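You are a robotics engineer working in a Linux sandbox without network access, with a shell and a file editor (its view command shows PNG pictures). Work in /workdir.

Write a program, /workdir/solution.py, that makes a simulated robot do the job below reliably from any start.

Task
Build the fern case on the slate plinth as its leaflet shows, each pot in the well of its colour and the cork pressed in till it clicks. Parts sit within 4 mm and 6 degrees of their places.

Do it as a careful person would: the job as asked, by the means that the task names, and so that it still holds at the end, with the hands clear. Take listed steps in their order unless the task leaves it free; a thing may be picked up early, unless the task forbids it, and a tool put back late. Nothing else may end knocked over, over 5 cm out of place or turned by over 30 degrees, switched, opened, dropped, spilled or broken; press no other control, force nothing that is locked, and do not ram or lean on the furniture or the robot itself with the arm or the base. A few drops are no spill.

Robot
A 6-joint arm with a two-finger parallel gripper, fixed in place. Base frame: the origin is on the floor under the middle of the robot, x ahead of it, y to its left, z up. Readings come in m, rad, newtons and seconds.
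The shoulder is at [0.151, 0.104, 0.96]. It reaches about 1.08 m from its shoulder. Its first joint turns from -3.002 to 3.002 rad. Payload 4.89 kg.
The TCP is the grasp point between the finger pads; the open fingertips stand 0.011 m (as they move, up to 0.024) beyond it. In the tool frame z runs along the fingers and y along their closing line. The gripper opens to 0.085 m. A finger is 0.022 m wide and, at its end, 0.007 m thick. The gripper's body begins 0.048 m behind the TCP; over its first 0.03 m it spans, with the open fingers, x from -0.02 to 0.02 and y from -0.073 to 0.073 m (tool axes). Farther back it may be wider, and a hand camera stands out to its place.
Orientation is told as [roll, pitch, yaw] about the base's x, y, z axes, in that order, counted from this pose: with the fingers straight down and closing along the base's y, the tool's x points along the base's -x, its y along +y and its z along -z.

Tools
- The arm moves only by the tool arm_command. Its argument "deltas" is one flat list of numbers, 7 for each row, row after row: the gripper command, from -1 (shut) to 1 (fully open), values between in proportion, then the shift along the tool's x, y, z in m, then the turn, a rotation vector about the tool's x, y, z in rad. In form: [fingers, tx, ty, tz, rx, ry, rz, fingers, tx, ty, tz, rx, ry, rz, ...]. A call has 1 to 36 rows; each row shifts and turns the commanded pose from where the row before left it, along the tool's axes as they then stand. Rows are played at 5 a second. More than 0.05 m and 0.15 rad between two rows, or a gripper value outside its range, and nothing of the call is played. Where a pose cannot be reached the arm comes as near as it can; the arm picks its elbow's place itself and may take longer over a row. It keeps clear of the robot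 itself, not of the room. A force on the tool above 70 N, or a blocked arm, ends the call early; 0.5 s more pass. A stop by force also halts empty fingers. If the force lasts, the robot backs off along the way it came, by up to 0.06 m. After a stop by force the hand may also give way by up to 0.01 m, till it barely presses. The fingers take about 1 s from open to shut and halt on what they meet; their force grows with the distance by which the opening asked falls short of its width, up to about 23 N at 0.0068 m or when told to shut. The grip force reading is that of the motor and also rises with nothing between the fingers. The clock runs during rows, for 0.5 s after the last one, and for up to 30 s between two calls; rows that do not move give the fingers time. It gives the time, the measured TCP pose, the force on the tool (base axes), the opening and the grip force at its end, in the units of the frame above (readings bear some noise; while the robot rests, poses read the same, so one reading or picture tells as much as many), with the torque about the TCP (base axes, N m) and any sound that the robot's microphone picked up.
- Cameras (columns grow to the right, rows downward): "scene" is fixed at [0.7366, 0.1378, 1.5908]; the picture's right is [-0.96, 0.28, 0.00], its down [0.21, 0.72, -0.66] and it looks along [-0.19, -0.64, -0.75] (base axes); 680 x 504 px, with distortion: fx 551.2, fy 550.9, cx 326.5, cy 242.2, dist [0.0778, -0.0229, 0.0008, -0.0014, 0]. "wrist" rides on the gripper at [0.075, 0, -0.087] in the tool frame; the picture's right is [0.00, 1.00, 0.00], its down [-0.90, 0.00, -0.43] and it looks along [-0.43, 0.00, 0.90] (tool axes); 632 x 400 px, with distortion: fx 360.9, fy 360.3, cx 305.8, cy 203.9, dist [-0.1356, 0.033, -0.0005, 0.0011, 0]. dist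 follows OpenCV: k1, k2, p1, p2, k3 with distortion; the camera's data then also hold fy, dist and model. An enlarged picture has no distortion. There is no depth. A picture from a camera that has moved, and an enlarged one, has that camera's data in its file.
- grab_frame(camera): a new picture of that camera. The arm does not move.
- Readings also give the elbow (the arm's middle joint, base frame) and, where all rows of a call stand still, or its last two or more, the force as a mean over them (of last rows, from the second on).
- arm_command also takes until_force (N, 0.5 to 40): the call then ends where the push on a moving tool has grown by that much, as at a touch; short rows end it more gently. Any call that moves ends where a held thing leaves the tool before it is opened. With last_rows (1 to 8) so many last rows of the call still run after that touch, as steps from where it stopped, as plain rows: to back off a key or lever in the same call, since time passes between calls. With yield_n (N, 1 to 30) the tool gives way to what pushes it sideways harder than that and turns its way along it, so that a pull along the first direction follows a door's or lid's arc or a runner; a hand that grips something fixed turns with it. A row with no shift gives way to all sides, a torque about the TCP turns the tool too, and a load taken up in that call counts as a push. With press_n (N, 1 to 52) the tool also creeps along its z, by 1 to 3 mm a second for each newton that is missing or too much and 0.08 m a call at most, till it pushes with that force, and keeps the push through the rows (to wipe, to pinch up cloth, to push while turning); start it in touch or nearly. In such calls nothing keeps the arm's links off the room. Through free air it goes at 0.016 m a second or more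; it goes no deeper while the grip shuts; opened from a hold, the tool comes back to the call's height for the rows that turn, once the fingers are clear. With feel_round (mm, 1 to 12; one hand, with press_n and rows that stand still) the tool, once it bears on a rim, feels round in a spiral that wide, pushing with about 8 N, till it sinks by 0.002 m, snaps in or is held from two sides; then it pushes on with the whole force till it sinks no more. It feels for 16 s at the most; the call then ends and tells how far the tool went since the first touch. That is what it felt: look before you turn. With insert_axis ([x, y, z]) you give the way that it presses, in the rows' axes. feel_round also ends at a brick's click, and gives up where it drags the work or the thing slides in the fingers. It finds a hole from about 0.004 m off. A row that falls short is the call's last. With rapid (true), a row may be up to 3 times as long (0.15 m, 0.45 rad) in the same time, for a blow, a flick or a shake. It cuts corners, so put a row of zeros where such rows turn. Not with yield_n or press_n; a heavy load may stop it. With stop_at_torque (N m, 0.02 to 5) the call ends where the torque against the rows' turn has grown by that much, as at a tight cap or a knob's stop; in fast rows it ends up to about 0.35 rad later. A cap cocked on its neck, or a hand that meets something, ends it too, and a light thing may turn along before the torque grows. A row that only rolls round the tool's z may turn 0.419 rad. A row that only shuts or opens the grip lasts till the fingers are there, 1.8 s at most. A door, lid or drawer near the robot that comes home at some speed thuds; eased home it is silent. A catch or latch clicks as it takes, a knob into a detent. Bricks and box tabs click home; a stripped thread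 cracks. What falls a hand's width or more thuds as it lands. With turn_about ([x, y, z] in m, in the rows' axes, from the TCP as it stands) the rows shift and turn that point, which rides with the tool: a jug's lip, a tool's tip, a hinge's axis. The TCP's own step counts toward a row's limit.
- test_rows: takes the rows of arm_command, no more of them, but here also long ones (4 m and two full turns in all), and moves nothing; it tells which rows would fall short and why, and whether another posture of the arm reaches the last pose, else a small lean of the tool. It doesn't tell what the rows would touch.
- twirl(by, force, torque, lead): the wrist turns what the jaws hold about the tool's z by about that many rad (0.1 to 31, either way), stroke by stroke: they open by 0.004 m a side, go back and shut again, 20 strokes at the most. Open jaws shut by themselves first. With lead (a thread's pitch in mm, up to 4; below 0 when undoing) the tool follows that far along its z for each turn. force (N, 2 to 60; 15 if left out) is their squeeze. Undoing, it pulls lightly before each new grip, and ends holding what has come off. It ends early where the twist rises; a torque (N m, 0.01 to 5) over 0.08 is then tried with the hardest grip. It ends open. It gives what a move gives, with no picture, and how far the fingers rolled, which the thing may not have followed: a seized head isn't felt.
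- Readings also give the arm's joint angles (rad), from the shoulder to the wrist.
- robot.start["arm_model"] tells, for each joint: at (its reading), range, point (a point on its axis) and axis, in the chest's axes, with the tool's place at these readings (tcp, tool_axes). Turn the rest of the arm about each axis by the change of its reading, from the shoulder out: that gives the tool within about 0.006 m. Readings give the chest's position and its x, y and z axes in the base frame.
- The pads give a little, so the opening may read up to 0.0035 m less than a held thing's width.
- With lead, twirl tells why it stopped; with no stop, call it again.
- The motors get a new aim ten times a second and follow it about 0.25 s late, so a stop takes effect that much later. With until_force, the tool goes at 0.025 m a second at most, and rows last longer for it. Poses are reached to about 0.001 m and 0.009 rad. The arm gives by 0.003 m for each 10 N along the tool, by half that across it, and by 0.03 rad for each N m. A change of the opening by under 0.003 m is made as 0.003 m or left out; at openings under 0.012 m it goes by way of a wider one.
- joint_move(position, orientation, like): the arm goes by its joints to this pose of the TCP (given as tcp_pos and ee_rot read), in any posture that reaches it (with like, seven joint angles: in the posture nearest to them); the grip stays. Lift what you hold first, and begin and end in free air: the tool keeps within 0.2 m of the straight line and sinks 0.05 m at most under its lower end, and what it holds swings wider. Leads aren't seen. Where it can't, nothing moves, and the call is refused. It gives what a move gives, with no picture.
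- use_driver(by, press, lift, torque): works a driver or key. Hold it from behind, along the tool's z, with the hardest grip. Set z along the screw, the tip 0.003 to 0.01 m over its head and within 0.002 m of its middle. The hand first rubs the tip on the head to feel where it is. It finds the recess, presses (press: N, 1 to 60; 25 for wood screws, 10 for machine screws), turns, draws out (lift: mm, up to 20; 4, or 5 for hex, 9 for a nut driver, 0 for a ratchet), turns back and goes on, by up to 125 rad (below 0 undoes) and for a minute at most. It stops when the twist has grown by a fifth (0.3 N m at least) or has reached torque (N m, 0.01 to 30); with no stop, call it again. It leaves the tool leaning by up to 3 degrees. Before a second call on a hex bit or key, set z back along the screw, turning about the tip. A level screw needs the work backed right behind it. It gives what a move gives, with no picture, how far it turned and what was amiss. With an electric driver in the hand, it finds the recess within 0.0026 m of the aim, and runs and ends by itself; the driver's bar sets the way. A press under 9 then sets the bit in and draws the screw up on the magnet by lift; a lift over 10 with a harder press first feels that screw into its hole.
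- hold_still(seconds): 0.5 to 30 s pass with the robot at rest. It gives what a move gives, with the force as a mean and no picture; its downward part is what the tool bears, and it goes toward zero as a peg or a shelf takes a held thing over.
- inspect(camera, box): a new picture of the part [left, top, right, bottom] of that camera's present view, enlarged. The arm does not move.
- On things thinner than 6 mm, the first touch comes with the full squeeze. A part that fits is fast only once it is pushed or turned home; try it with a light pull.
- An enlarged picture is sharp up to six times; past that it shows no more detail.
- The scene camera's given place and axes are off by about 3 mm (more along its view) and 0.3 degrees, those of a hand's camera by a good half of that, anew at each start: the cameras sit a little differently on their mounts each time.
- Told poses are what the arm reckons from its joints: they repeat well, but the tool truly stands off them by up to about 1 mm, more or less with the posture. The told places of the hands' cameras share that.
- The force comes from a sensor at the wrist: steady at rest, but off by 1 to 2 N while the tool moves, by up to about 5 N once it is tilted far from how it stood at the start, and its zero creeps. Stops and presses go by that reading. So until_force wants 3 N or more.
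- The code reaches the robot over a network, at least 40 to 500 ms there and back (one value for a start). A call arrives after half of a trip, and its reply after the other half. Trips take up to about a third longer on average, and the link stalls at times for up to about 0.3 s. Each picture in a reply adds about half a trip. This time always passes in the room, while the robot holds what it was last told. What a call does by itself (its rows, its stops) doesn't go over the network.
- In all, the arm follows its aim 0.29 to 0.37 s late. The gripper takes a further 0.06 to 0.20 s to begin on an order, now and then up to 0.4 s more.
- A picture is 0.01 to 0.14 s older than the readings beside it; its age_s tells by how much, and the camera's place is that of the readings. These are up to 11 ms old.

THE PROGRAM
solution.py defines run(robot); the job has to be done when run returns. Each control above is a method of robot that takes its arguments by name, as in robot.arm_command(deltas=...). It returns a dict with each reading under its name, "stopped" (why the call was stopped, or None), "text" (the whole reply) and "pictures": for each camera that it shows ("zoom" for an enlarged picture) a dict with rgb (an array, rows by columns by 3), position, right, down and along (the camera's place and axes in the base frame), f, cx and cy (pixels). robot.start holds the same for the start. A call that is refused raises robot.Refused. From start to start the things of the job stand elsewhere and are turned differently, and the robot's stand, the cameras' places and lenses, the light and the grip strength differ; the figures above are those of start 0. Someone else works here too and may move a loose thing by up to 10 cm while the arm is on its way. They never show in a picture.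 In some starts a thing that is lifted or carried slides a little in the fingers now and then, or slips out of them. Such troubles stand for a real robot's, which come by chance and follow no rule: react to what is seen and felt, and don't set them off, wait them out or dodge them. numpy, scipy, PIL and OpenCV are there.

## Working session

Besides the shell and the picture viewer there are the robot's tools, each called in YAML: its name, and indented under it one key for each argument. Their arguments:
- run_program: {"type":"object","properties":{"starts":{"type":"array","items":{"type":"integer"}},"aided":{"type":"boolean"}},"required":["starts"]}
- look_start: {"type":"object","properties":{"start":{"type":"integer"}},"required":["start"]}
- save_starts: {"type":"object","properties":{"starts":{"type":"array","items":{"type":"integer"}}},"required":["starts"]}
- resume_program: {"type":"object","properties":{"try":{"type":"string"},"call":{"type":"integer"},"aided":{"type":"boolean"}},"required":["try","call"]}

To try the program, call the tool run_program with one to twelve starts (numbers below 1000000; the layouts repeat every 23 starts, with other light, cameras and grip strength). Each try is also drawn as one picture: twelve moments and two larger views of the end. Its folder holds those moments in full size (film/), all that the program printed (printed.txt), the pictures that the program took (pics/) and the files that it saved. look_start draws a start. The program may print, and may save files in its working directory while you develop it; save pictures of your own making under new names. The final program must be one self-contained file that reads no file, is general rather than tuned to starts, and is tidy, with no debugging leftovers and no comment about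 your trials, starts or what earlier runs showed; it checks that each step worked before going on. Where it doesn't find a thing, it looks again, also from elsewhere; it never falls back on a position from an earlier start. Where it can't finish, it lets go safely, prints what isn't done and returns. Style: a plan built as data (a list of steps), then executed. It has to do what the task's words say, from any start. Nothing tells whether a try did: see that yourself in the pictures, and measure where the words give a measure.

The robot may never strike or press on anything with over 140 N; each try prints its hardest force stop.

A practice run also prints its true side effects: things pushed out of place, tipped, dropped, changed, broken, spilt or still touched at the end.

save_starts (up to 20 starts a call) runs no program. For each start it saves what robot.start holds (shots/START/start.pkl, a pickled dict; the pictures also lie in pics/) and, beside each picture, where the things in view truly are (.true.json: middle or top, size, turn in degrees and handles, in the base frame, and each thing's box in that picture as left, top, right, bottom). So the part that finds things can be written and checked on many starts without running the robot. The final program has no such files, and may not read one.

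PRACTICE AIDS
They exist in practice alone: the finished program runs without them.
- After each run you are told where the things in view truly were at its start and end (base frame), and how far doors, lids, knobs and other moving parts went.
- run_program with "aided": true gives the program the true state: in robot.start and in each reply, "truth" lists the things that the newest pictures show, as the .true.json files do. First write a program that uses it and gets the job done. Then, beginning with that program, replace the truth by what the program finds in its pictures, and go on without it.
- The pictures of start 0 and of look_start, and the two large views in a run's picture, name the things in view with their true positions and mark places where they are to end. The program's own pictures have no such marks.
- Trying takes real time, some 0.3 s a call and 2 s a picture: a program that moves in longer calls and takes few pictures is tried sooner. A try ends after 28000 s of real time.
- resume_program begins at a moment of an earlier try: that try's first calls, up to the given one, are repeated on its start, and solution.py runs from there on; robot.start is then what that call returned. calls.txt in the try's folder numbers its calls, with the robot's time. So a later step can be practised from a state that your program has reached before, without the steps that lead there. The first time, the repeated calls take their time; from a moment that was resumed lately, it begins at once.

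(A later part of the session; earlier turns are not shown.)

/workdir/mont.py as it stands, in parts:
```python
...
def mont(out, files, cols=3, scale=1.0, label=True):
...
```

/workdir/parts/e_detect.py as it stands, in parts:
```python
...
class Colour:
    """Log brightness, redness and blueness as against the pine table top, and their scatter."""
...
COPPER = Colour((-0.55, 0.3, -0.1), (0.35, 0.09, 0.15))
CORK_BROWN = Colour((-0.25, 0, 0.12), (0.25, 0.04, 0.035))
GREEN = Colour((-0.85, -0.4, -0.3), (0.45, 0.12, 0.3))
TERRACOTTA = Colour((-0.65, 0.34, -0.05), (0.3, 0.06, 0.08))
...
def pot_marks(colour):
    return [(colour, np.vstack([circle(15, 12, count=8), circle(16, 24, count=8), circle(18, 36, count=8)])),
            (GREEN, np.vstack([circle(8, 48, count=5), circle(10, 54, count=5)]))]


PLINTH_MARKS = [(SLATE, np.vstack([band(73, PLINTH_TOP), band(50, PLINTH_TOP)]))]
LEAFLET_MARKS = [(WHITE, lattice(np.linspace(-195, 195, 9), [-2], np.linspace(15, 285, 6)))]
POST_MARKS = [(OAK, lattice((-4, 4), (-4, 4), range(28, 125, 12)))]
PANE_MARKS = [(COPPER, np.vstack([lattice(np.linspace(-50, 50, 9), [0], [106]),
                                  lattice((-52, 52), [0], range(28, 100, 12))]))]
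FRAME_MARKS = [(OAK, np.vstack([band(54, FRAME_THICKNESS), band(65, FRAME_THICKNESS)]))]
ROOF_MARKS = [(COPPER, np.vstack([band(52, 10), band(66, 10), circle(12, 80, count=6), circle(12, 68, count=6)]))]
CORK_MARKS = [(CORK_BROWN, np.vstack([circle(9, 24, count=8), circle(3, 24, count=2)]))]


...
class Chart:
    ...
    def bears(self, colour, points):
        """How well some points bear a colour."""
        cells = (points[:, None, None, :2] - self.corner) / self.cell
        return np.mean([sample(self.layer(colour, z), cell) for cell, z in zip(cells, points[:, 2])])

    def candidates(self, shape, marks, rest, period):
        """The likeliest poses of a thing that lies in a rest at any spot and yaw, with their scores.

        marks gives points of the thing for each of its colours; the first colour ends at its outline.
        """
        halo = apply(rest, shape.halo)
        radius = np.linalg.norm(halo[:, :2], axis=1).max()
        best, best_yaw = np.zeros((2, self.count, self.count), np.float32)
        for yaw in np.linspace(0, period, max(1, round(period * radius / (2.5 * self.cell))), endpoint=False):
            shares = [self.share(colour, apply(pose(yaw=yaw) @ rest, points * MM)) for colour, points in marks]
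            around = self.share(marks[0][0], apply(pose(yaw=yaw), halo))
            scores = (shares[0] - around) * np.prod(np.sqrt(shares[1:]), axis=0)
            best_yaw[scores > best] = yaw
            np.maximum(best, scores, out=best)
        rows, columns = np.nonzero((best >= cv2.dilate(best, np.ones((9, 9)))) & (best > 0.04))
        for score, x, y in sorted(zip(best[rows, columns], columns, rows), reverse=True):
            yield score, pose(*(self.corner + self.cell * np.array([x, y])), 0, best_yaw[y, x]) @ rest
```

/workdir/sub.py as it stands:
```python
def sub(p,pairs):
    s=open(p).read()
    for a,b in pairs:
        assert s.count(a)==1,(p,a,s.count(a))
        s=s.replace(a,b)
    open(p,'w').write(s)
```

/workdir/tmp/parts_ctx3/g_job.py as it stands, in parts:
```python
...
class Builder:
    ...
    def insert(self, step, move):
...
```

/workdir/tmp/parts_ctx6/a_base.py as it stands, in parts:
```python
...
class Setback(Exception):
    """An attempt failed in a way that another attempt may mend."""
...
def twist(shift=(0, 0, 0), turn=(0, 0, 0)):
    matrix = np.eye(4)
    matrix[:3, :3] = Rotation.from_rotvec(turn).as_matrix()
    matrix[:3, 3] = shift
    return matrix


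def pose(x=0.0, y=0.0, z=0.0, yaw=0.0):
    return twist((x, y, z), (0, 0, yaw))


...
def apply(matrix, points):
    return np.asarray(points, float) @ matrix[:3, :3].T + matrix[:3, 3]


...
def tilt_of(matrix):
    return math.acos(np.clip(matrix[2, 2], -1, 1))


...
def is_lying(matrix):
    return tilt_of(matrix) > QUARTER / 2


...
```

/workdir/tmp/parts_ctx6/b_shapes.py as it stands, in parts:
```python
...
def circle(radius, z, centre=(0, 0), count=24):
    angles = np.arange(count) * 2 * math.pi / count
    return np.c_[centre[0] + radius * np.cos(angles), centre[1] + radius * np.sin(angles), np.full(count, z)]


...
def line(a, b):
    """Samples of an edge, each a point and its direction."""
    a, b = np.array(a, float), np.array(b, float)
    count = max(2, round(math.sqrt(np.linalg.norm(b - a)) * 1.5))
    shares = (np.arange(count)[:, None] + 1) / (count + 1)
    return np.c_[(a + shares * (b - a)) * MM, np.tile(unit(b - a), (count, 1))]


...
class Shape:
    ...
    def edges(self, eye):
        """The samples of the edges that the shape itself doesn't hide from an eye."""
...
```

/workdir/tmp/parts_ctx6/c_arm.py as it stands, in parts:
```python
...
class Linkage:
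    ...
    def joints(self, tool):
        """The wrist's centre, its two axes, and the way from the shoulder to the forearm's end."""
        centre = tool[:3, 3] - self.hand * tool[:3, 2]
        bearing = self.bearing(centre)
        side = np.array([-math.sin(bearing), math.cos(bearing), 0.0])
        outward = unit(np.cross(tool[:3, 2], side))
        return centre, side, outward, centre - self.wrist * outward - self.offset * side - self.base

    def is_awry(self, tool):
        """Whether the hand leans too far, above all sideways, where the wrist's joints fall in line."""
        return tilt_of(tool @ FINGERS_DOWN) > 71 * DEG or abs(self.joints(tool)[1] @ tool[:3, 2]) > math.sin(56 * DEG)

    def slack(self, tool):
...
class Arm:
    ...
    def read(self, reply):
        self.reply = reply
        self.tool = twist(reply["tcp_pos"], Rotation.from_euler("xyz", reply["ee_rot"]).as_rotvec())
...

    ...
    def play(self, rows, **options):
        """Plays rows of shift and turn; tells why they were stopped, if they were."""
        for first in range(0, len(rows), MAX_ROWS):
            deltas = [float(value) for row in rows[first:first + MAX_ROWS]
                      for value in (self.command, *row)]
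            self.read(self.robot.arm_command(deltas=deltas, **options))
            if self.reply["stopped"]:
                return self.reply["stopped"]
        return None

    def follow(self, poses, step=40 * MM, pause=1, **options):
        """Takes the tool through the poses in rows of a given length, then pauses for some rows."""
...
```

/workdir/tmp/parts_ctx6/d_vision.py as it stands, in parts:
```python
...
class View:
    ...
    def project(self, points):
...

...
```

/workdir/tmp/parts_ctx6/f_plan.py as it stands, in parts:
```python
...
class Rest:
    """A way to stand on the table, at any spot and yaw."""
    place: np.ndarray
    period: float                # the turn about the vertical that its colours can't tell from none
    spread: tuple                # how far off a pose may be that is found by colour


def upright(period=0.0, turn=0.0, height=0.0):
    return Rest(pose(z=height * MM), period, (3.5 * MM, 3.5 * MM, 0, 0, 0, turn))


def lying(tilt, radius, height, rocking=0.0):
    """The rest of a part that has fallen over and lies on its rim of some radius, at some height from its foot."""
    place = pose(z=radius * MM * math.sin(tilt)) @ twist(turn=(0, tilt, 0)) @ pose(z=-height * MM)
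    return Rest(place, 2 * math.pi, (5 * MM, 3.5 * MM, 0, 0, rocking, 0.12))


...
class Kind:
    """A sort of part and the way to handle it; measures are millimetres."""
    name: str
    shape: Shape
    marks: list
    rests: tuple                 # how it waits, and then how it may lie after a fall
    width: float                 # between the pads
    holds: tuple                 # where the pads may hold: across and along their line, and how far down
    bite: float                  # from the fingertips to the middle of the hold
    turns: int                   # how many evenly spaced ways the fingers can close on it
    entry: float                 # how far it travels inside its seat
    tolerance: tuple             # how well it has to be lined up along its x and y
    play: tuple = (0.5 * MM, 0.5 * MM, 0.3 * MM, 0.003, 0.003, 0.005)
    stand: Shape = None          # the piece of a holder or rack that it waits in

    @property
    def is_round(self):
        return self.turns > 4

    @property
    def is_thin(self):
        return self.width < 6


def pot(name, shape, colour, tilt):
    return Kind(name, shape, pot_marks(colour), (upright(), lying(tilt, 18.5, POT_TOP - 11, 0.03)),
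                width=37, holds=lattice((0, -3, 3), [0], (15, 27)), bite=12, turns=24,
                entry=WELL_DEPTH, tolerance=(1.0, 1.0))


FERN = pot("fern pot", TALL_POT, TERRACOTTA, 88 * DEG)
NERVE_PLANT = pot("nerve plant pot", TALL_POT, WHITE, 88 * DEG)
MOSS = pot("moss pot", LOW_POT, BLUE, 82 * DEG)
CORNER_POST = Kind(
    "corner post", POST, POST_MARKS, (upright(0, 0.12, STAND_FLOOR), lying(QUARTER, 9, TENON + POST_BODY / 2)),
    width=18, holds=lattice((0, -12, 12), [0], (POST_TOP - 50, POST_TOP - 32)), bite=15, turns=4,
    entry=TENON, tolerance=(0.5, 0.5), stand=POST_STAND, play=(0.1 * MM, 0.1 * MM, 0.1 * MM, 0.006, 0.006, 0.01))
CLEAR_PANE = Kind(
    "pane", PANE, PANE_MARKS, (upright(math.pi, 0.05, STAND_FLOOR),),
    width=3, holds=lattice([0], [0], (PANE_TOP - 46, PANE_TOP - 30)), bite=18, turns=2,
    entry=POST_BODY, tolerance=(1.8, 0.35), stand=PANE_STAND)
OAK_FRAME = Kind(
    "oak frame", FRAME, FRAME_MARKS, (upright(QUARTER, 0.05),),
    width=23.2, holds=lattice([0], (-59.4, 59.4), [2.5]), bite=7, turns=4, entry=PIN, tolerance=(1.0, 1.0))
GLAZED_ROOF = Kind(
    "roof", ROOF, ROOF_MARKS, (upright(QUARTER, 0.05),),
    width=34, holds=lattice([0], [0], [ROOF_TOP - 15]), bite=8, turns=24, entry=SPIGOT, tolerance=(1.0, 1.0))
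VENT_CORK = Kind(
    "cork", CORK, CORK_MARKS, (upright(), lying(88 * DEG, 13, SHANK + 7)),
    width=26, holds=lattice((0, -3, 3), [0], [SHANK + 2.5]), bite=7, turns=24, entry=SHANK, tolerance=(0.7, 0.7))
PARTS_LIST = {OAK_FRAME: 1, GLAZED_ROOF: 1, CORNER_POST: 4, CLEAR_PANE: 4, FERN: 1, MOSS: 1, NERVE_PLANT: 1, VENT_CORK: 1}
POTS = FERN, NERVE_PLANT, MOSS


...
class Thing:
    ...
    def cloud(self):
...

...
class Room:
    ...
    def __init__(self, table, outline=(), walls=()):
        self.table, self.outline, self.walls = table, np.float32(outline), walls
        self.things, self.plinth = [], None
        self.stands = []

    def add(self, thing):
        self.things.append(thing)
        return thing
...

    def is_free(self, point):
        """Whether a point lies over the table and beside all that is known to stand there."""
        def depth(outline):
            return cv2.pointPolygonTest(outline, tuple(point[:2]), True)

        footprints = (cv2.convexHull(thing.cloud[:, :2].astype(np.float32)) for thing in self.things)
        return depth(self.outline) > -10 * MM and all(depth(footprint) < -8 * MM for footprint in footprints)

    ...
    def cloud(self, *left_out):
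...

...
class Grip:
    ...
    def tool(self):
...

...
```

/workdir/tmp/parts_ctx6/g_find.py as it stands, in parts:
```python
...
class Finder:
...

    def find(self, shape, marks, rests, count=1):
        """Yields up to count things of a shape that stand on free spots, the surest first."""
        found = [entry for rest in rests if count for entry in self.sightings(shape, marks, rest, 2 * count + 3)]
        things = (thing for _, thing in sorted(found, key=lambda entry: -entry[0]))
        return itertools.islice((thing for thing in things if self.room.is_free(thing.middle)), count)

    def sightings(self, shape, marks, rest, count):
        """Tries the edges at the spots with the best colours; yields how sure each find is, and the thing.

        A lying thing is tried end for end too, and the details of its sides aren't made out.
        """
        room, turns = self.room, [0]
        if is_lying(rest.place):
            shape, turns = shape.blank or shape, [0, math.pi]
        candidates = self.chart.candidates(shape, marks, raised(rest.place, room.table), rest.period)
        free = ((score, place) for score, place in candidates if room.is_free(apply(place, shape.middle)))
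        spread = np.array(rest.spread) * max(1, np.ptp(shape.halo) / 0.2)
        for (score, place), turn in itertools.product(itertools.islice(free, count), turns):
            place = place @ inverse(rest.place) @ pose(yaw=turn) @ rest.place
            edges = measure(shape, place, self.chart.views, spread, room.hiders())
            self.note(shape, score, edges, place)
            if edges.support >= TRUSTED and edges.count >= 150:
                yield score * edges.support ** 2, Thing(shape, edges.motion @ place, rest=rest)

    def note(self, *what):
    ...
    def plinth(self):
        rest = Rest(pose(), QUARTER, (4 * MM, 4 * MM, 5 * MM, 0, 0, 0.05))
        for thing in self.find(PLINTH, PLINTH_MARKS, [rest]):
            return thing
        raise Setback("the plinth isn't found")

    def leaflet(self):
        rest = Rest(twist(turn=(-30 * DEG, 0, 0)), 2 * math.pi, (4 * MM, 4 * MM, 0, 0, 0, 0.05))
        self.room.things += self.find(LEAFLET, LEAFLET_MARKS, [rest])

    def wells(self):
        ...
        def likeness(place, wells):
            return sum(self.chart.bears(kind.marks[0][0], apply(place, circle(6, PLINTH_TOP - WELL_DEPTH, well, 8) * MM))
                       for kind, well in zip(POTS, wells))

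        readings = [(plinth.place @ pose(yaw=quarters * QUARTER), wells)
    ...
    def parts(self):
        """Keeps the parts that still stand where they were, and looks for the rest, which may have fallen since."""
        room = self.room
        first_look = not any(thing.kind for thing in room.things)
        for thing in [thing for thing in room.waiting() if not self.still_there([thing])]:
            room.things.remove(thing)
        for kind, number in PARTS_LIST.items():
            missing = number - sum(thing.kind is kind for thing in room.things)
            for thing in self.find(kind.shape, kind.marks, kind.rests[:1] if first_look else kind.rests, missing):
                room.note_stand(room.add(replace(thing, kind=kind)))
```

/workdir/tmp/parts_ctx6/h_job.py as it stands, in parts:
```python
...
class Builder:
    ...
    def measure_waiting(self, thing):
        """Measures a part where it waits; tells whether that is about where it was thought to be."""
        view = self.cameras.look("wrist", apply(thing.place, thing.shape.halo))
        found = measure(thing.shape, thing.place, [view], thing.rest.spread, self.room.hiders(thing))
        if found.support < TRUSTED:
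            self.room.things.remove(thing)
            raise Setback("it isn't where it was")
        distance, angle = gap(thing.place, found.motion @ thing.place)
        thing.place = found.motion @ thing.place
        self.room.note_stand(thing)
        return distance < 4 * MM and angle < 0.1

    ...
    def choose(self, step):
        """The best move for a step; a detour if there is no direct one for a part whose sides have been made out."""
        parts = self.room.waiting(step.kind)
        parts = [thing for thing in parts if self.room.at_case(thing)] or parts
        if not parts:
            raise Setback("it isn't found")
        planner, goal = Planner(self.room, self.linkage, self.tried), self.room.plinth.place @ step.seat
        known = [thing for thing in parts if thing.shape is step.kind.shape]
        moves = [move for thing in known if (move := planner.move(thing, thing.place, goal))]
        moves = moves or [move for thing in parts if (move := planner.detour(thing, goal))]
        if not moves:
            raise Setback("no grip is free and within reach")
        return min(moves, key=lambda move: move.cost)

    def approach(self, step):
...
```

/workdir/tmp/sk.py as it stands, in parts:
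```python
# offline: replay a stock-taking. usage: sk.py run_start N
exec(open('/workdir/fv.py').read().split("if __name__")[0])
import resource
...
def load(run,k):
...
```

```bash
cd /workdir; cat > tmp/e1.py <<'EOF'
import sys; sys.path.insert(0,'/workdir')
from sub import sub
sub('/workdir/parts/e_detect.py',[
("""CORK_BROWN = Colour((-0.25, 0, 0.12), (0.25, 0.04, 0.035))
""","""CORK_FACE = Colour((-0.25, 0, 0.12), (0.25, 0.04, 0.035))
CORK_FLANK = Colour((-0.85, 0.07, 0.05), (0.3, 0.04, 0.045))
"""),
("""CORK_MARKS = [(CORK_BROWN, np.vstack([circle(9, 24, count=8), circle(3, 24, count=2)]))]
""","""CORK_MARKS = [(CORK_FACE, np.vstack([circle(9, 24, count=8), circle(3, 24, count=2)]))]
FALLEN_CORK_MARKS = [(CORK_FLANK, np.vstack([circle(4, 5, count=3), circle(8, 16, count=8)]))]
"""),
("""    def candidates(self, shape, marks, rest, period):
        \"\"\"The likeliest poses of a thing that lies in a rest at any spot and yaw, with their scores.

        marks gives points of the thing for each of its colours; the first colour ends at its outline.
        \"\"\"
""","""    def candidates(self, shape, marks, rest, period):
        \"\"\"The likeliest poses of a thing that lies in a rest at any spot and yaw, with their scores.\"\"\"
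"""),
])
sub('/workdir/parts/f_plan.py',[
("""    place: np.ndarray
    period: float  ""","""    place: np.ndarray
    marks: list                  # points of the thing for each of its colours; the first colour ends at its outline
    period: float  """),
("""def upright(period=0.0, turn=0.0, height=0.0):
    return Rest(pose(z=height * MM), period,""","""def upright(marks, period=0.0, turn=0.0, height=0.0):
    return Rest(pose(z=height * MM), marks, period,"""),
("def lying(tilt, radius,","def lying(marks, tilt, radius,"),
("Rest(place, 2 * math.pi,","Rest(place, marks, 2 * math.pi,"),
("""    marks: list
    rests""","""    rests"""),
("""    return Kind(name, shape, pot_marks(colour), (upright(), lying(tilt, 18.5, POT_TOP - 11, 0.03)),
""","""    marks = pot_marks(colour)
    return Kind(name, shape, (upright(marks), lying(marks, tilt, 18.5, POT_TOP - 11, 0.03)),
"""),
("""    "corner post", POST, POST_MARKS, (upright(0, 0.12, STAND_FLOOR), lying(QUARTER, 9, TENON + POST_BODY / 2)),
""","""    "corner post", POST,
    (upright(POST_MARKS, 0, 0.12, STAND_FLOOR), lying(POST_MARKS, QUARTER, 9, TENON + POST_BODY / 2)),
"""),
("PANE, PANE_MARKS, (upright(math.pi","PANE, (upright(PANE_MARKS, math.pi"),
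("FRAME, FRAME_MARKS, (upright(QUARTER","FRAME, (upright(FRAME_MARKS, QUARTER"),
("ROOF, ROOF_MARKS, (upright(QUARTER","ROOF, (upright(ROOF_MARKS, QUARTER"),
("CORK, CORK_MARKS, (upright(), lying(88","CORK, (upright(CORK_MARKS), lying(FALLEN_CORK_MARKS, 88"),
("""PARTS_LIST = {OAK_FRAME: 1, GLAZED_ROOF: 1, CORNER_POST: 4, CLEAR_PANE: 4, FERN: 1, MOSS: 1, NERVE_PLANT: 1, VENT_CORK: 1}
""","""PARTS_LIST = {OAK_FRAME: 1, GLAZED_ROOF: 1, CORNER_POST: 4, CLEAR_PANE: 4,
              FERN: 1, MOSS: 1, NERVE_PLANT: 1, VENT_CORK: 1}
"""),
("""    def is_free(self, point):
        \"\"\"Whether a point lies over the table and beside all that is known to stand there.\"\"\"
        def depth(outline):
            return cv2.pointPolygonTest(outline, tuple(point[:2]), True)

        footprints = (cv2.convexHull(thing.cloud[:, :2].astype(np.float32)) for thing in self.things)
""","""    def is_free(self, shape, place):
        \"\"\"Whether a thing is over the table and beside all that is known to be there; it may stand in a holder.\"\"\"
        def depth(outline):
            return cv2.pointPolygonTest(outline, tuple(apply(place, shape.middle)[:2]), True)

        others = self.things + (self.stands if is_lying(place) else [])
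        footprints = (cv2.convexHull(other.cloud[:, :2].astype(np.float32)) for other in others)
"""),
])
sub('/workdir/parts/g_find.py',[
("def find(self, shape, marks, rests, count=1)","def find(self, shape, rests, count=1)"),
("self.sightings(shape, marks, rest,","self.sightings(shape, rest,"),
("self.room.is_free(thing.middle))","self.room.is_free(shape, thing.place))"),
("def sightings(self, shape, marks, rest, count)","def sightings(self, shape, rest, count)"),
("candidates(shape, marks, raised","candidates(shape, rest.marks, raised"),
("room.is_free(apply(place, shape.middle)))","room.is_free(shape, place))"),
("Rest(pose(), QUARTER,","Rest(pose(), PLINTH_MARKS, QUARTER,"),
("self.find(PLINTH, PLINTH_MARKS, [rest])","self.find(PLINTH, [rest])"),
("Rest(twist(turn=(-30 * DEG, 0, 0)), 2 *","Rest(twist(turn=(-30 * DEG, 0, 0)), LEAFLET_MARKS, 2 *"),
("self.find(LEAFLET, LEAFLET_MARKS, [rest])","self.find(LEAFLET, [rest])"),
("""            return sum(self.chart.bears(kind.marks[0][0], apply(place, circle(6, PLINTH_TOP - WELL_DEPTH, well, 8) * MM))
                       for kind, well in zip(POTS, wells))
""","""            floors = (apply(place, circle(6, PLINTH_TOP - WELL_DEPTH, well, 8) * MM) for well in wells)
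            return sum(self.chart.bears(kind.rests[0].marks[0][0], floor) for kind, floor in zip(POTS, floors))
"""),
("self.find(kind.shape, kind.marks, kind.rests","self.find(kind.shape, kind.rests"),
])
sub('/workdir/parts/c_arm.py',[
("""        \"\"\"Whether the hand leans too far, above all sideways, where the wrist's joints fall in line.\"\"\"
        return tilt_of(tool @ FINGERS_DOWN) > 71 * DEG or abs(self.joints(tool)[1] @ tool[:3, 2]) > math.sin(56 * DEG)
""","""        \"\"\"Whether the hand leans so far that the wrist's joints fall in line or it meets the robot's stand.\"\"\"
        _, side, _, stretch = self.joints(tool)
        return (tilt_of(tool @ FINGERS_DOWN) > 71 * DEG or abs(side @ tool[:3, 2]) > math.sin(56 * DEG)
                or stretch[2] < -70 * MM and math.hypot(*stretch[:2]) < 0.32)
"""),
("""            if self.reply["stopped"]:
                return self.reply["stopped"]
""","""            if self.reply["stopped"]:
                return self.reply["stopped"]
            if "out of reach" in self.reply["text"]:
                return "stopped at the end of its reach"
"""),
])
sub('/workdir/parts/h_job.py',[
("""        if not moves:
            raise Setback("no grip is free and within reach")
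""","""        if not moves:
            self.room.things = self.room.others(*parts)
            raise Setback("no grip is free and within reach")
"""),
])
EOF
python tmp/e1.py; python tmp/sk.py 020_start102 10 11 | tail -32;python tmp/sk.py 019_start101 10 | tail -16;  python tmp/sk.py 020_start115 2 11 12| grep -i cork
```

```text
   CORK c0.24 s0.00 n0 [ 0.601 -0.239  0.754] t0 rss 221 t 1
   CORK c0.23 s0.00 n0 [ 0.76  -0.164  0.754] t0 rss 221 t 1
   CORK c0.22 s0.62 n58 [ 0.661 -0.277  0.754] t0 rss 227 t 1
   CORK c0.22 s0.14 n445 [ 0.485 -1.071  0.754] t0 rss 227 t 1
   CORK c0.69 s0.46 n514 [ 0.265 -0.734  0.754] t88 rss 250 t 2
   CORK c0.69 s0.57 n496 [ 0.262 -0.74   0.754] t88 rss 250 t 2
   CORK c0.26 s0.23 n139 [ 0.509 -0.454  0.754] t88 rss 250 t 2
   CORK c0.26 s0.48 n92 [ 0.518 -0.451  0.754] t88 rss 250 t 2
   CORK c0.26 s0.25 n85 [1.098 0.122 0.754] t88 rss 250 t 3
   CORK c0.26 s0.27 n77 [1.097 0.127 0.754] t88 rss 250 t 3
   CORK c0.21 s0.09 n344 [ 0.652 -0.608  0.754] t88 rss 250 t 3
   CORK c0.21 s0.09 n379 [ 0.653 -0.612  0.754] t88 rss 250 t 3
   CORK c0.20 s0.21 n152 [ 0.554 -0.405  0.754] t88 rss 250 t 3
   CORK c0.20 s0.00 n0 [ 0.547 -0.399  0.754] t88 rss 250 t 3
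020_start102 10 3s found [('cork', array([ 0.262, -0.74 ,  0.754]))] rss 249.54
rss 271.568
   CORK c0.37 s0.14 n232 [ 0.366 -0.963  0.754] t0 rss 272 t 1
   CORK c0.34 s0.09 n127 [ 0.555 -0.974  0.754] t0 rss 272 t 1
   CORK c0.25 s0.00 n0 [ 0.76  -0.164  0.754] t0 rss 272 t 1
   CORK c0.25 s0.67 n110 [ 0.662 -0.278  0.754] t0 rss 272 t 1
   CORK c0.25 s0.00 n0 [ 0.613 -0.245  0.754] t0 rss 272 t 1
   CORK c0.66 s0.55 n418 [ 0.26  -0.743  0.754] t88 rss 272 t 2
   CORK c0.66 s0.45 n441 [ 0.267 -0.736  0.754] t88 rss 272 t 2
   CORK c0.34 s0.26 n234 [ 0.533 -0.536  0.754] t88 rss 272 t 2
   CORK c0.34 s0.48 n183 [ 0.543 -0.538  0.754] t88 rss 272 t 2
   CORK c0.30 s0.22 n214 [ 0.51  -0.456  0.754] t88 rss 272 t 3
   CORK c0.30 s0.51 n137 [ 0.518 -0.449  0.754] t88 rss 272 t 3
   CORK c0.29 s0.31 n114 [1.103 0.144 0.754] t88 rss 272 t 3
   CORK c0.29 s0.28 n106 [1.096 0.137 0.754] t88 rss 272 t 3
   CORK c0.24 s0.18 n308 [ 0.391 -0.96   0.754] t88 rss 272 t 3
   CORK c0.24 s0.15 n283 [ 0.392 -0.96   0.754] t88 rss 272 t 3
020_start102 11 3s found [('cork', array([ 0.26 , -0.743,  0.754]))] rss 271.568
   CORK c0.55 s0.45 n214 [ 0.209 -0.535  0.753] t0 rss 222 t 1
   CORK c0.22 s0.22 n208 [ 0.61  -1.054  0.753] t0 rss 225 t 1
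   CORK c0.21 s0.19 n182 [ 0.57  -1.093  0.753] t0 rss 225 t 1
   CORK c0.21 s0.09 n106 [ 0.473 -1.003  0.753] t0 rss 225 t 1
   CORK c0.19 s0.20 n312 [ 0.755 -0.907  0.753] t0 rss 225 t 1
   CORK c0.71 s0.38 n223 [ 0.21  -0.541  0.754] t88 rss 243 t 2
   CORK c0.71 s0.45 n234 [ 0.206 -0.545  0.754] t88 rss 243 t 2
   CORK c0.32 s0.09 n226 [ 0.579 -1.101  0.754] t88 rss 243 t 2
   CORK c0.32 s0.11 n212 [ 0.577 -1.102  0.754] t88 rss 243 t 2
   CORK c0.27 s0.42 n70 [1.168 0.148 0.754] t88 rss 243 t 2
   CORK c0.27 s0.35 n83 [1.163 0.156 0.754] t88 rss 243 t 3
   CORK c0.25 s0.00 n0 [ 0.974 -0.584  0.754] t88 rss 243 t 3
   CORK c0.25 s0.00 n0 [ 0.966 -0.587  0.754] t88 rss 243 t 3
   CORK c0.25 s0.41 n236 [0.966 0.001 0.754] t88 rss 243 t 3
   CORK c0.25 s0.46 n231 [ 0.961 -0.     0.754] t88 rss 243 t 3
019_start101 10 3s found [('cork', array([ 0.206, -0.545,  0.754]))] rss 242.756
   CORK c0.79 s0.42 n259 [ 0.35  -0.874  0.754] t0 rss 261 t 19
   CORK c0.35 s0.10 n174 [ 0.672 -0.887  0.754] t0 rss 261 t 20
   CORK c0.33 s0.18 n321 [ 0.544 -1.115  0.754] t0 rss 261 t 20
   CORK c0.28 s0.00 n0 [ 0.592 -0.24   0.754] t0 rss 261 t 20
   CORK c0.27 s0.67 n48 [ 0.688 -0.308  0.754] t0 rss 261 t 20
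   CORK c0.39 s0.39 n253 [ 0.351 -0.866  0.754] t88 rss 268 t 21
   CORK c0.39 s0.29 n249 [ 0.35  -0.872  0.754] t88 rss 268 t 21
   CORK c0.24 s0.23 n454 [ 0.39  -0.787  0.754] t88 rss 268 t 21
   CORK c0.24 s0.13 n640 [ 0.376 -0.765  0.754] t88 rss 268 t 22
   CORK c0.23 s0.28 n112 [1.135 0.095 0.754] t88 rss 268 t 22
   CORK c0.23 s0.33 n55 [1.13  0.092 0.754] t88 rss 268 t 22
   CORK c0.20 s0.46 n115 [ 1.156 -0.249  0.754] t88 rss 268 t 22
   CORK c0.20 s0.61 n110 [ 1.156 -0.248  0.754] t88 rss 268 t 22
   CORK c0.19 s0.42 n134 [ 1.162 -0.223  0.754] t88 rss 268 t 22
   CORK c0.19 s0.34 n132 [ 1.155 -0.227  0.754] t88 rss 268 t 22
   CORK c0.77 s0.40 n332 [ 0.348 -0.888  0.754] t0 rss 290 t 1
   CORK c0.36 s0.13 n168 [ 0.671 -0.885  0.754] t0 rss 290 t 1
   CORK c0.33 s0.19 n321 [ 0.544 -1.114  0.754] t0 rss 290 t 1
   CORK c0.29 s0.00 n0 [ 0.688 -0.303  0.754] t0 rss 290 t 1
   CORK c0.28 s0.13 n305 [ 0.451 -1.023  0.754] t0 rss 290 t 1
   CORK c0.65 s0.48 n314 [ 0.344 -0.893  0.754] t88 rss 290 t 2
   CORK c0.65 s0.46 n336 [ 0.351 -0.885  0.754] t88 rss 290 t 2
   CORK c0.27 s0.28 n113 [ 0.728 -0.484  0.754] t88 rss 290 t 2
   CORK c0.27 s0.17 n309 [ 0.745 -0.477  0.754] t88 rss 290 t 3
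   CORK c0.26 s0.20 n136 [ 0.568 -0.561  0.754] t88 rss 290 t 3
   CORK c0.26 s0.15 n257 [ 0.556 -0.569  0.754] t88 rss 290 t 3
   CORK c0.24 s0.28 n208 [ 0.562 -0.489  0.754] t88 rss 290 t 3
   CORK c0.24 s0.00 n0 [ 0.56  -0.482  0.754] t88 rss 290 t 3
   CORK c0.24 s0.26 n252 [ 0.555 -0.511  0.754] t88 rss 290 t 4
   CORK c0.24 s0.23 n474 [ 0.55  -0.512  0.754] t88 rss 290 t 4
020_start115 11 4s found [('cork', array([ 0.344, -0.893,  0.754]))] rss 290.144
   CORK c0.83 s0.46 n565 [ 0.348 -0.887  0.754] t0 rss 290 t 1
   CORK c0.30 s0.18 n319 [ 0.544 -1.115  0.754] t0 rss 290 t 1
   CORK c0.26 s0.00 n0 [ 0.688 -0.303  0.754] t0 rss 290 t 1
   CORK c0.25 s0.00 n0 [ 0.577 -0.291  0.754] t0 rss 290 t 1
   CORK c0.24 s0.00 n0 [ 0.703 -0.3    0.754] t0 rss 290 t 1
   CORK c0.61 s0.34 n654 [ 0.351 -0.88   0.754] t88 rss 290 t 2
   CORK c0.61 s0.31 n600 [ 0.352 -0.882  0.754] t88 rss 290 t 2
   CORK c0.29 s0.22 n224 [ 0.561 -0.561  0.754] t88 rss 290 t 2
   CORK c0.29 s0.19 n240 [ 0.559 -0.568  0.754] t88 rss 290 t 3
   CORK c0.23 s0.17 n419 [ 0.563 -0.47   0.754] t88 rss 290 t 3
   CORK c0.23 s0.14 n474 [ 0.556 -0.481  0.754] t88 rss 290 t 3
   CORK c0.22 s0.16 n319 [ 0.548 -1.124  0.754] t88 rss 290 t 3
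   CORK c0.22 s0.16 n308 [ 0.54  -1.121  0.754] t88 rss 290 t 3
   CORK c0.20 s0.52 n40 [ 1.191 -0.225  0.754] t88 rss 290 t 4
   CORK c0.20 s0.36 n49 [ 1.182 -0.229  0.754] t88 rss 290 t 4
```

```bash
cd /workdir; cat > tmp/q3.py <<'EOF'
exec(open('/workdir/tmp/sk.py').read().split("if __name__=='__main__'")[0])
ims=[]
for run,k,P in (('020_start115',1,(0.35,-0.874)),('020_start115',2,(0.35,-0.874)),('020_start115',11,(0.345,-0.89)),('020_start115',12,(0.345,-0.89)),('019_start101',10,(0.207,-0.54))):
    room,chart,d=load(run,k); P=np.r_[P,0.753]
    for v in chart.views:
        x,y=v.project(P[None])[0].astype(int); im=cv2.copyMakeBorder(v.image[:,:,::-1].astype(np.uint8),500,500,500,500,0)
        im=im[np.clip(y+470,0,1200):,np.clip(x+470,0,1400):][:60,:60]
        ims.append(cv2.resize(im,(150,150),interpolation=cv2.INTER_CUBIC))
mont('/workdir/tmp/f.png',ims,8)
EOF
python tmp/q3.py; grep -n -A14 "> carry_out cork" runs/020_start115/log.txt | grep -v "^.* c[0-9]* arm" | cut -c1-170 | head -70;  grep "measure_waiting CORK" runs/020_start115/log.txt runs/019_start101/log.txt runs/016*/log.txt | cut -c1-170
```

```text
1906:> carry_out cork
1907-> choose cork
1908-  = choose  az 255 lean -10 hold 0 0 12 cost 2.8
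1912-   fit822 measure_waiting CORK x1 v[684] (0.72 -0.40 0.00 | 0.00 0.00 0.00) sup 0.70 n 90
1914-   fit823 measure_waiting CORK x1 v[686] (-0.07 -0.60 0.00 | 0.00 0.00 0.00) sup 0.61 n 97
1915-> pick 
--
1929:> carry_out cork
1930-> take_stock
1931-> survey
1940-   fit824 still_there PLINTH x1 v[700, 701, 703, 705, 707, 708, 710, 712] (-0.39 0.49 0.00 | 0.00 0.00 -0.00) sup 0.69 n 352
1941-   fit825 sightings CORK x1 v[700, 701, 703, 705, 707, 708, 710, 712] (-0.83 -6.07 0.00 | 0.00 0.00 0.00) sup 0.40 n 332
1942-   cand825 CORK col 0.77 sup 0.40 n 332 at 0.3479 -0.8883 0.7538 yaw 0.0
1943-   fit826 sightings CORK x1 v[700, 701, 703, 705, 707, 708, 710, 712] (4.16 9.53 0.00 | 0.00 0.00 0.00) sup 0.13 n 168
--
1982:> carry_out cork
1983-> take_stock
1984-> survey
1993-   fit841 still_there PLINTH x1 v[721, 722, 724, 726, 728, 729, 731, 733] (-0.37 0.37 0.00 | 0.00 0.00 -0.11) sup 0.70 n 343
1994-   fit842 sightings CORK x1 v[721, 722, 724, 726, 728, 729, 731, 733] (-0.93 -5.11 0.00 | 0.00 0.00 0.00) sup 0.46 n 565
1995-   cand842 CORK col 0.83 sup 0.46 n 565 at 0.3478 -0.8873 0.7538 yaw 0.0
1996-   fit843 sightings CORK x1 v[721, 722, 724, 726, 728, 729, 731, 733] (-3.15 3.82 0.00 | 0.00 0.00 0.00) sup 0.18 n 319
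runs/020_start115/log.txt:   fit822 measure_waiting CORK x1 v[684] (0.72 -0.40 0.00 | 0.00 0.00 0.00) sup 0.70 n 90
runs/020_start115/log.txt:   fit823 measure_waiting CORK x1 v[686] (-0.07 -0.60 0.00 | 0.00 0.00 0.00) sup 0.61 n 97
runs/020_start115/log.txt:   fit840 measure_waiting CORK x1 v[716] (2.85 0.90 0.00 | 0.00 0.00 0.16) sup 0.25 n 110
runs/020_start115/log.txt:   fit857 measure_waiting CORK x1 v[737] (0.65 0.62 0.00 | 0.00 0.00 0.00) sup 0.75 n 89
runs/020_start115/log.txt:   fit858 measure_waiting CORK x1 v[739] (0.09 0.31 0.00 | 0.00 0.00 0.00) sup 0.76 n 90
runs/019_start101/log.txt:   fit724 measure_waiting CORK x1 v[599] (0.32 0.05 0.00 | 0.00 0.00 0.00) sup 0.84 n 92
runs/019_start101/log.txt:   fit725 measure_waiting CORK x1 v[601] (0.01 -0.07 0.00 | 0.00 0.00 0.00) sup 0.75 n 92
runs/019_start101/log.txt:   fit742 measure_waiting CORK x1 v[631] (-0.92 3.81 0.00 | 0.00 0.00 0.00) sup 0.35 n 91
runs/019_start101/log.txt:   fit759 measure_waiting CORK x1 v[652] (-1.02 -0.06 0.00 | 0.00 0.00 1.01) sup 0.71 n 92
runs/019_start101/log.txt:   fit760 measure_waiting CORK x1 v[654] (-0.01 -0.04 0.00 | 0.00 0.00 -0.23) sup 0.72 n 90
runs/016_start1/log.txt:   fit375 measure_waiting CORK x1 v[337] (-0.32 -0.13 0.00 | 0.00 0.00 0.00) sup 0.87 n 91
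runs/016_start1/log.txt:   fit376 measure_waiting CORK x1 v[339] (0.19 -0.39 0.00 | 0.00 0.00 0.00) sup 0.74 n 94
runs/016_start4/log.txt:   fit417 measure_waiting CORK x1 v[361] (-0.62 0.42 0.00 | 0.00 0.00 0.00) sup 0.73 n 91
runs/016_start4/log.txt:   fit418 measure_waiting CORK x1 v[363] (0.14 0.35 0.00 | 0.00 0.00 0.00) sup 0.76 n 91
runs/016_start69/log.txt:   fit440 measure_waiting CORK x1 v[399] (-0.63 -0.29 0.00 | 0.00 0.00 0.00) sup 0.68 n 91
runs/016_start69/log.txt:   fit441 measure_waiting CORK x1 v[401] (-0.06 -0.10 0.00 | 0.00 0.00 0.00) sup 0.59 n 97
runs/016_start70/log.txt:   fit427 measure_waiting CORK x1 v[367] (-1.27 -1.03 0.00 | 0.00 0.00 0.00) sup 0.80 n 90
runs/016_start70/log.txt:   fit428 measure_waiting CORK x1 v[369] (0.15 -0.28 0.00 | 0.00 0.00 0.00) sup 0.72 n 93
runs/016_start77/log.txt:   fit450 measure_waiting CORK x1 v[429] (2.19 -0.31 0.00 | 0.00 0.00 0.00) sup 0.83 n 91
runs/016_start77/log.txt:   fit451 measure_waiting CORK x1 v[431] (-0.07 -0.11 0.00 | 0.00 0.00 0.00) sup 0.73 n 91
runs/016_start78/log.txt:   fit413 measure_waiting CORK x1 v[361] (0.48 -1.22 0.00 | 0.00 0.00 0.00) sup 0.88 n 92
runs/016_start78/log.txt:   fit414 measure_waiting CORK x1 v[363] (0.22 -0.14 0.00 | 0.00 0.00 0.00) sup 0.78 n 92
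runs/016_start79/log.txt:   fit413 measure_waiting CORK x1 v[361] (-0.19 0.26 0.00 | 0.00 0.00 0.00) sup 0.82 n 92
runs/016_start79/log.txt:   fit414 measure_waiting CORK x1 v[363] (-0.05 0.10 0.00 | 0.00 0.00 0.00) sup 0.75 n 92
runs/016_start80/log.txt:   fit389 measure_waiting CORK x1 v[348] (1.37 0.08 0.00 | 0.00 0.00 0.00) sup 0.83 n 90
runs/016_start80/log.txt:   fit390 measure_waiting CORK x1 v[350] (0.07 -0.19 0.00 | 0.00 0.00 0.00) sup 0.70 n 93
```

View /workdir/tmp/f.png

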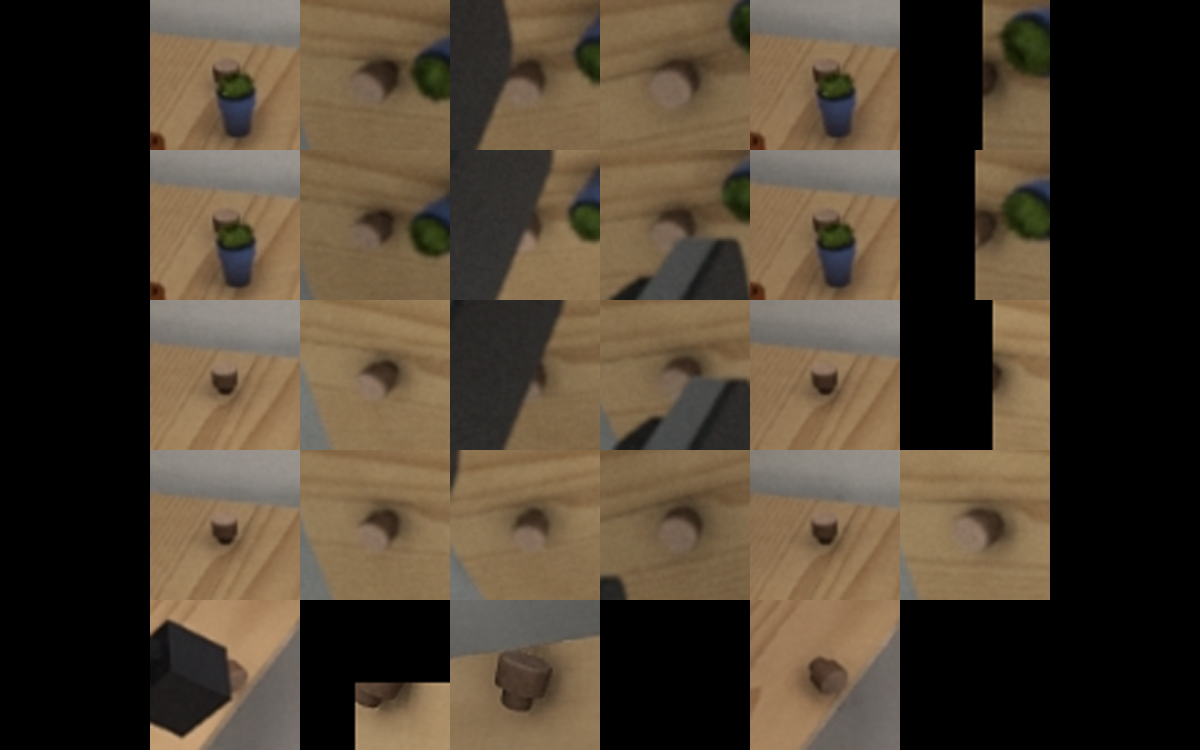

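```bash
cd /workdir; cat > tmp/q4.py <<'EOF'
import re,glob,numpy as np,collections
T=collections.defaultdict(list); F=collections.defaultdict(list)
for d in sorted(glob.glob('/workdir/runs/01[4-9]*')+glob.glob('/workdir/runs/02*')):
    try: s=open(d+'/log.txt').read()
    except: continue
    s=s[s.find('> take_stock'):]; i=s.find('= take_stock'); 
    if i<0: continue
    stock=[(m[0],np.array(m[1:],float)) for m in re.findall(r'stock (\D+?) (\S+) (\S+) (\S+) yaw',s[i:].split('\n>')[0])]
    for m in re.findall(r'cand\d+ (\S+) col (\S+) sup (\S+) n (\d+) at (\S+) (\S+) (\S+)',s[:i]):
        p=np.array(m[4:],float); dist=min(np.linalg.norm(p-q) for _,q in stock); near=min(np.linalg.norm((p-q)[:2]) for _,q in stock)
        e=(round(float(m[1])*float(m[2])**2,3),float(m[1]),float(m[2]),int(m[3]),d[-12:])
        if dist<0.0005: T[m[0]].append(e)
        elif near>0.03 and e[3]>=150: F[m[0]].append(e)
for k in T:
    print(k,len(T[k]),'\n  true low',sorted(T[k])[:4],'\n  low sup',sorted(T[k],key=lambda e:e[2])[:3],'\n  false high',sorted(F[k])[::-1][:4])
EOF
python tmp/q4.py
```

```text
ROOF 51 
  true low [(0.205, 0.5, 0.64, 949, '/014_start50'), (0.217, 0.47, 0.68, 871, '/017_start99'), (0.218, 0.5, 0.66, 1300, '/017_start98'), (0.22, 0.49, 0.67, 704, '/017_start96')] 
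  low sup [(0.205, 0.5, 0.64, 949, '/014_start50'), (0.233, 0.57, 0.64, 1414, '018_start115'), (0.233, 0.57, 0.64, 1414, '019_start115')] 
  false high [(0.033, 0.23, 0.38, 1223, '/015_start72'), (0.024, 0.29, 0.29, 1074, '/017_start95'), (0.022, 0.26, 0.29, 1492, '/014_start55'), (0.02, 0.21, 0.31, 1199, '/014_start51')]
FRAME 51 
  true low [(0.251, 0.56, 0.67, 1463, '/015_start70'), (0.255, 0.52, 0.7, 1171, '020_start116'), (0.259, 0.56, 0.68, 1479, '/016_start70'), (0.269, 0.55, 0.7, 1439, '/014_start55')] 
  low sup [(0.251, 0.56, 0.67, 1463, '/015_start70'), (0.259, 0.56, 0.68, 1479, '/016_start70'), (0.305, 0.64, 0.69, 1439, '/014_start53')] 
  false high [(0.044, 0.26, 0.41, 1040, '018_start101'), (0.04, 0.24, 0.41, 1525, '/014_start53'), (0.039, 0.27, 0.38, 1081, '/015_start74'), (0.031, 0.25, 0.35, 1369, '/014_start51')]
PANE 204 
  true low [(0.151, 0.45, 0.58, 1268, '/015_start69'), (0.155, 0.43, 0.6, 1431, '/014_start51'), (0.156, 0.38, 0.64, 1220, '/015_start69'), (0.156, 0.38, 0.64, 1220, '/016_start69')] 
  low sup [(0.161, 0.48, 0.58, 1280, '/014_start46'), (0.151, 0.45, 0.58, 1268, '/015_start69'), (0.157, 0.45, 0.59, 1263, '/016_start69')] 
  false high [(0.073, 0.33, 0.47, 1235, '/015_start73'), (0.069, 0.34, 0.45, 1435, '020_start119'), (0.069, 0.34, 0.45, 1302, '020_start119'), (0.068, 0.32, 0.46, 1299, '020_start119')]
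POST 204 
  true low [(0.125, 0.43, 0.54, 536, '/014_start56'), (0.126, 0.45, 0.53, 531, '/016_start70'), (0.129, 0.46, 0.53, 536, '/015_start70'), (0.132, 0.47, 0.53, 550, '/014_start56')] 
  low sup [(0.146, 0.56, 0.51, 571, '/016_start79'), (0.154, 0.57, 0.52, 554, '/016_start79'), (0.146, 0.52, 0.53, 748, '/014_start47')] 
  false high [(0.04, 0.47, 0.29, 505, '/017_start96'), (0.036, 0.5, 0.27, 254, '/015_start72'), (0.036, 0.49, 0.27, 250, '/014_start49'), (0.032, 0.31, 0.32, 421, '/014_start57')]
POT 84 
  true low [(0.066, 0.13, 0.71, 335, '/014_start50'), (0.083, 0.16, 0.72, 830, 's/016_start4'), (0.09, 0.19, 0.69, 347, '/015_start75'), (0.09, 0.19, 0.69, 408, '/014_start57')] 
  low sup [(0.126, 0.28, 0.67, 454, '/015_start70'), (0.125, 0.27, 0.68, 552, '/015_start74'), (0.125, 0.27, 0.68, 458, '/016_start70')] 
  false high [(0.05, 0.33, 0.39, 272, '/014_start55'), (0.049, 0.32, 0.39, 264, '/014_start51'), (0.047, 0.34, 0.37, 309, '/015_start72'), (0.046, 0.29, 0.4, 320, '/014_start50')]
CORK 51 
  true low [(0.155, 0.8, 0.44, 362, '/017_start92'), (0.159, 0.82, 0.44, 356, '018_start115'), (0.161, 0.76, 0.46, 371, '019_start115'), (0.168, 0.62, 0.52, 356, '/014_start46')] 
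  low sup [(0.155, 0.8, 0.44, 362, '/017_start92'), (0.159, 0.82, 0.44, 356, '018_start115'), (0.161, 0.76, 0.46, 371, '019_start115')] 
  false high [(0.105, 0.22, 0.69, 201, '/014_start71'), (0.06, 0.31, 0.44, 158, '019_start103'), (0.036, 0.28, 0.36, 202, '/014_start55'), (0.031, 0.34, 0.3, 399, '020_start115')]
TALL_POT 46 
  true low [(0.078, 0.18, 0.66, 477, '018_start100'), (0.08, 0.19, 0.65, 477, '019_start100'), (0.093, 0.18, 0.72, 310, '020_start116'), (0.096, 0.19, 0.71, 496, '018_start103')] 
  low sup [(0.08, 0.19, 0.65, 477, '019_start100'), (0.078, 0.18, 0.66, 477, '018_start100'), (0.117, 0.26, 0.67, 380, '018_start115')] 
  false high [(0.052, 0.31, 0.41, 282, '018_start100'), (0.046, 0.32, 0.38, 284, '019_start100'), (0.046, 0.3, 0.39, 303, '018_start103'), (0.039, 0.3, 0.36, 376, '020_start121')]
LOW_POT 23 
  true low [(0.083, 0.18, 0.68, 283, '020_start116'), (0.088, 0.17, 0.72, 723, '020_start119'), (0.088, 0.18, 0.7, 421, '/017_start95'), (0.095, 0.2, 0.69, 342, '019_start101')] 
  low sup [(0.106, 0.23, 0.68, 654, '018_start115'), (0.083, 0.18, 0.68, 283, '020_start116'), (0.114, 0.24, 0.69, 651, '018_start102')] 
  false high []
```

```bash
cd /workdir; cat > tmp/e1.py <<'EOF'
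import sys; sys.path.insert(0,'/workdir')
from sub import sub
sub('/workdir/parts/g_find.py',[
("""            if edges.support >= TRUSTED and edges.count >= 150:
                yield score * edges.support ** 2, Thing(shape, edges.motion @ place, rest=rest)
""","""            if edges.count >= 150 and (edges.support >= TRUSTED or score * edges.support >= 0.22):
                place = edges.motion @ place
                doubts = sum(np.all(np.less(gap(place, other), (15 * MM, 0.5))) for other in room.misread)
                yield score * edges.support ** 2 / 2 ** doubts, Thing(shape, place, rest=rest)
"""),
])
sub('/workdir/parts/f_plan.py',[
("""        self.stands = []

""","""        self.stands = []
        self.misread = []        # the poses in which a close look has found no part

"""),
])
sub('/workdir/parts/h_job.py',[
("""            self.room.things.remove(thing)
            raise Setback("it isn't where it was")
""","""            self.room.things.remove(thing)
            self.room.misread.append(thing.place)
            raise Setback("it isn't where it was")
"""),
])
EOF
python tmp/e1.py; python tmp/sk.py 020_start115 1 2 11 12| grep -i found; python tmp/p1.py 2>&1 | tail -13 | cut -c1-200
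```

```text
020_start115 1 28s found [] rss 302.828
020_start115 2 22s found [('fern pot', array([ 0.28 , -0.677,  0.76 ]))] rss 324.716
020_start115 11 4s found [('cork', array([ 0.344, -0.893,  0.754]))] rss 324.716
020_start115 12 4s found [] rss 324.716
0 po:0.6 po:0.6 po:0.6 po:0.2 po:0.4 po:0.4 po:0.3 pa:2.0 pa:1.0 pa:2.9 pa:1.1 fr:0.0 ro:0.0 co/-10:2.7 10s
1 po:0.6 po:0.6 po/-5:1.4 po:0.1 po:0.1 po:0.3 po:0.1 pa:1.3 pa:0.9 pa/5:3.9 pa:0.9 fr:0.0 ro:0.0 co/-5:2.3 16s
2 po:0.6 po/-5:1.6 po:0.6 po:0.8 po:0.5 po:0.3 po:0.4 pa/-5:2.7 pa/-10:2.0 pa/-5:5.9 pa/-5:1.8 fr:0.0 ro:0.0 co/-20:4.3 13s
3 po:0.6 po:0.6 po/-5:1.5 po:0.4 po:0.3 po:0.2 po:0.2 pa:1.0 pa:2.4 pa:1.8 pa:1.3 fr:0.0 ro:0.0 co:2.1 14s
4 po:0.6 po:0.6 po:0.7 po:0.3 po:0.2 po:0.2 po:0.2 pa:1.5 pa:2.7 pa:1.5 pa:1.1 fr:0.0 ro/-20:2.6 co:2.0 16s
5 po:0.6 po/-30:5.5 po/-5:1.3 po:0.3 po:0.1 po:0.1 po:0.0 pa:1.8 pa:2.1 pa:2.1 pa:1.1 fr:0.0 ro:0.0 co/-5:2.9 21s
6 po:0.6 po:0.6 po/-5:1.4 po:0.3 po:0.2 po:0.2 po:0.1 pa:1.6 pa:2.6 pa:1.6 pa:1.0 fr:0.0 ro:0.0 co:2.0 14s
7 po:0.6 po:0.7 po/20:4.1 po:0.2 po:0.2 po:0.3 po:0.5 pa:1.5 pa:3.9 pa:2.7 pa/-20:4.3 fr:0.0 ro/-25:3.3 co:2.0 18s
8 po:0.6 po:0.6 po:0.8 po:0.2 po:0.2 po:0.1 po:0.2 pa:1.3 pa:3.0 pa:1.9 pa:1.3 fr:0.0 ro:0.0 co:2.0 15s
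9 po/-15:2.9 po:0.7 po:0.6 po:0.2 po:0.3 po:0.2 po:0.2 pa:2.1 pa:2.3 pa:1.7 pa:1.1 fr:0.0 ro:0.0 co:2.0 18s
10 po:0.6 po:0.7 po:0.6 po:0.2 po:0.3 po:0.3 po:0.2 pa:1.6 pa:2.4 pa:1.7 pa:1.2 fr:0.0 ro:0.0 co:2.0 15s
11 po/-5:1.3 po:0.7 po/-5:1.4 po:0.1 po:0.1 po:0.0 po:0.1 pa:1.4 pa:1.8 pa:2.1 pa/-5:1.3 fr:0.0 ro:0.0 co/-5:2.3 20s
```

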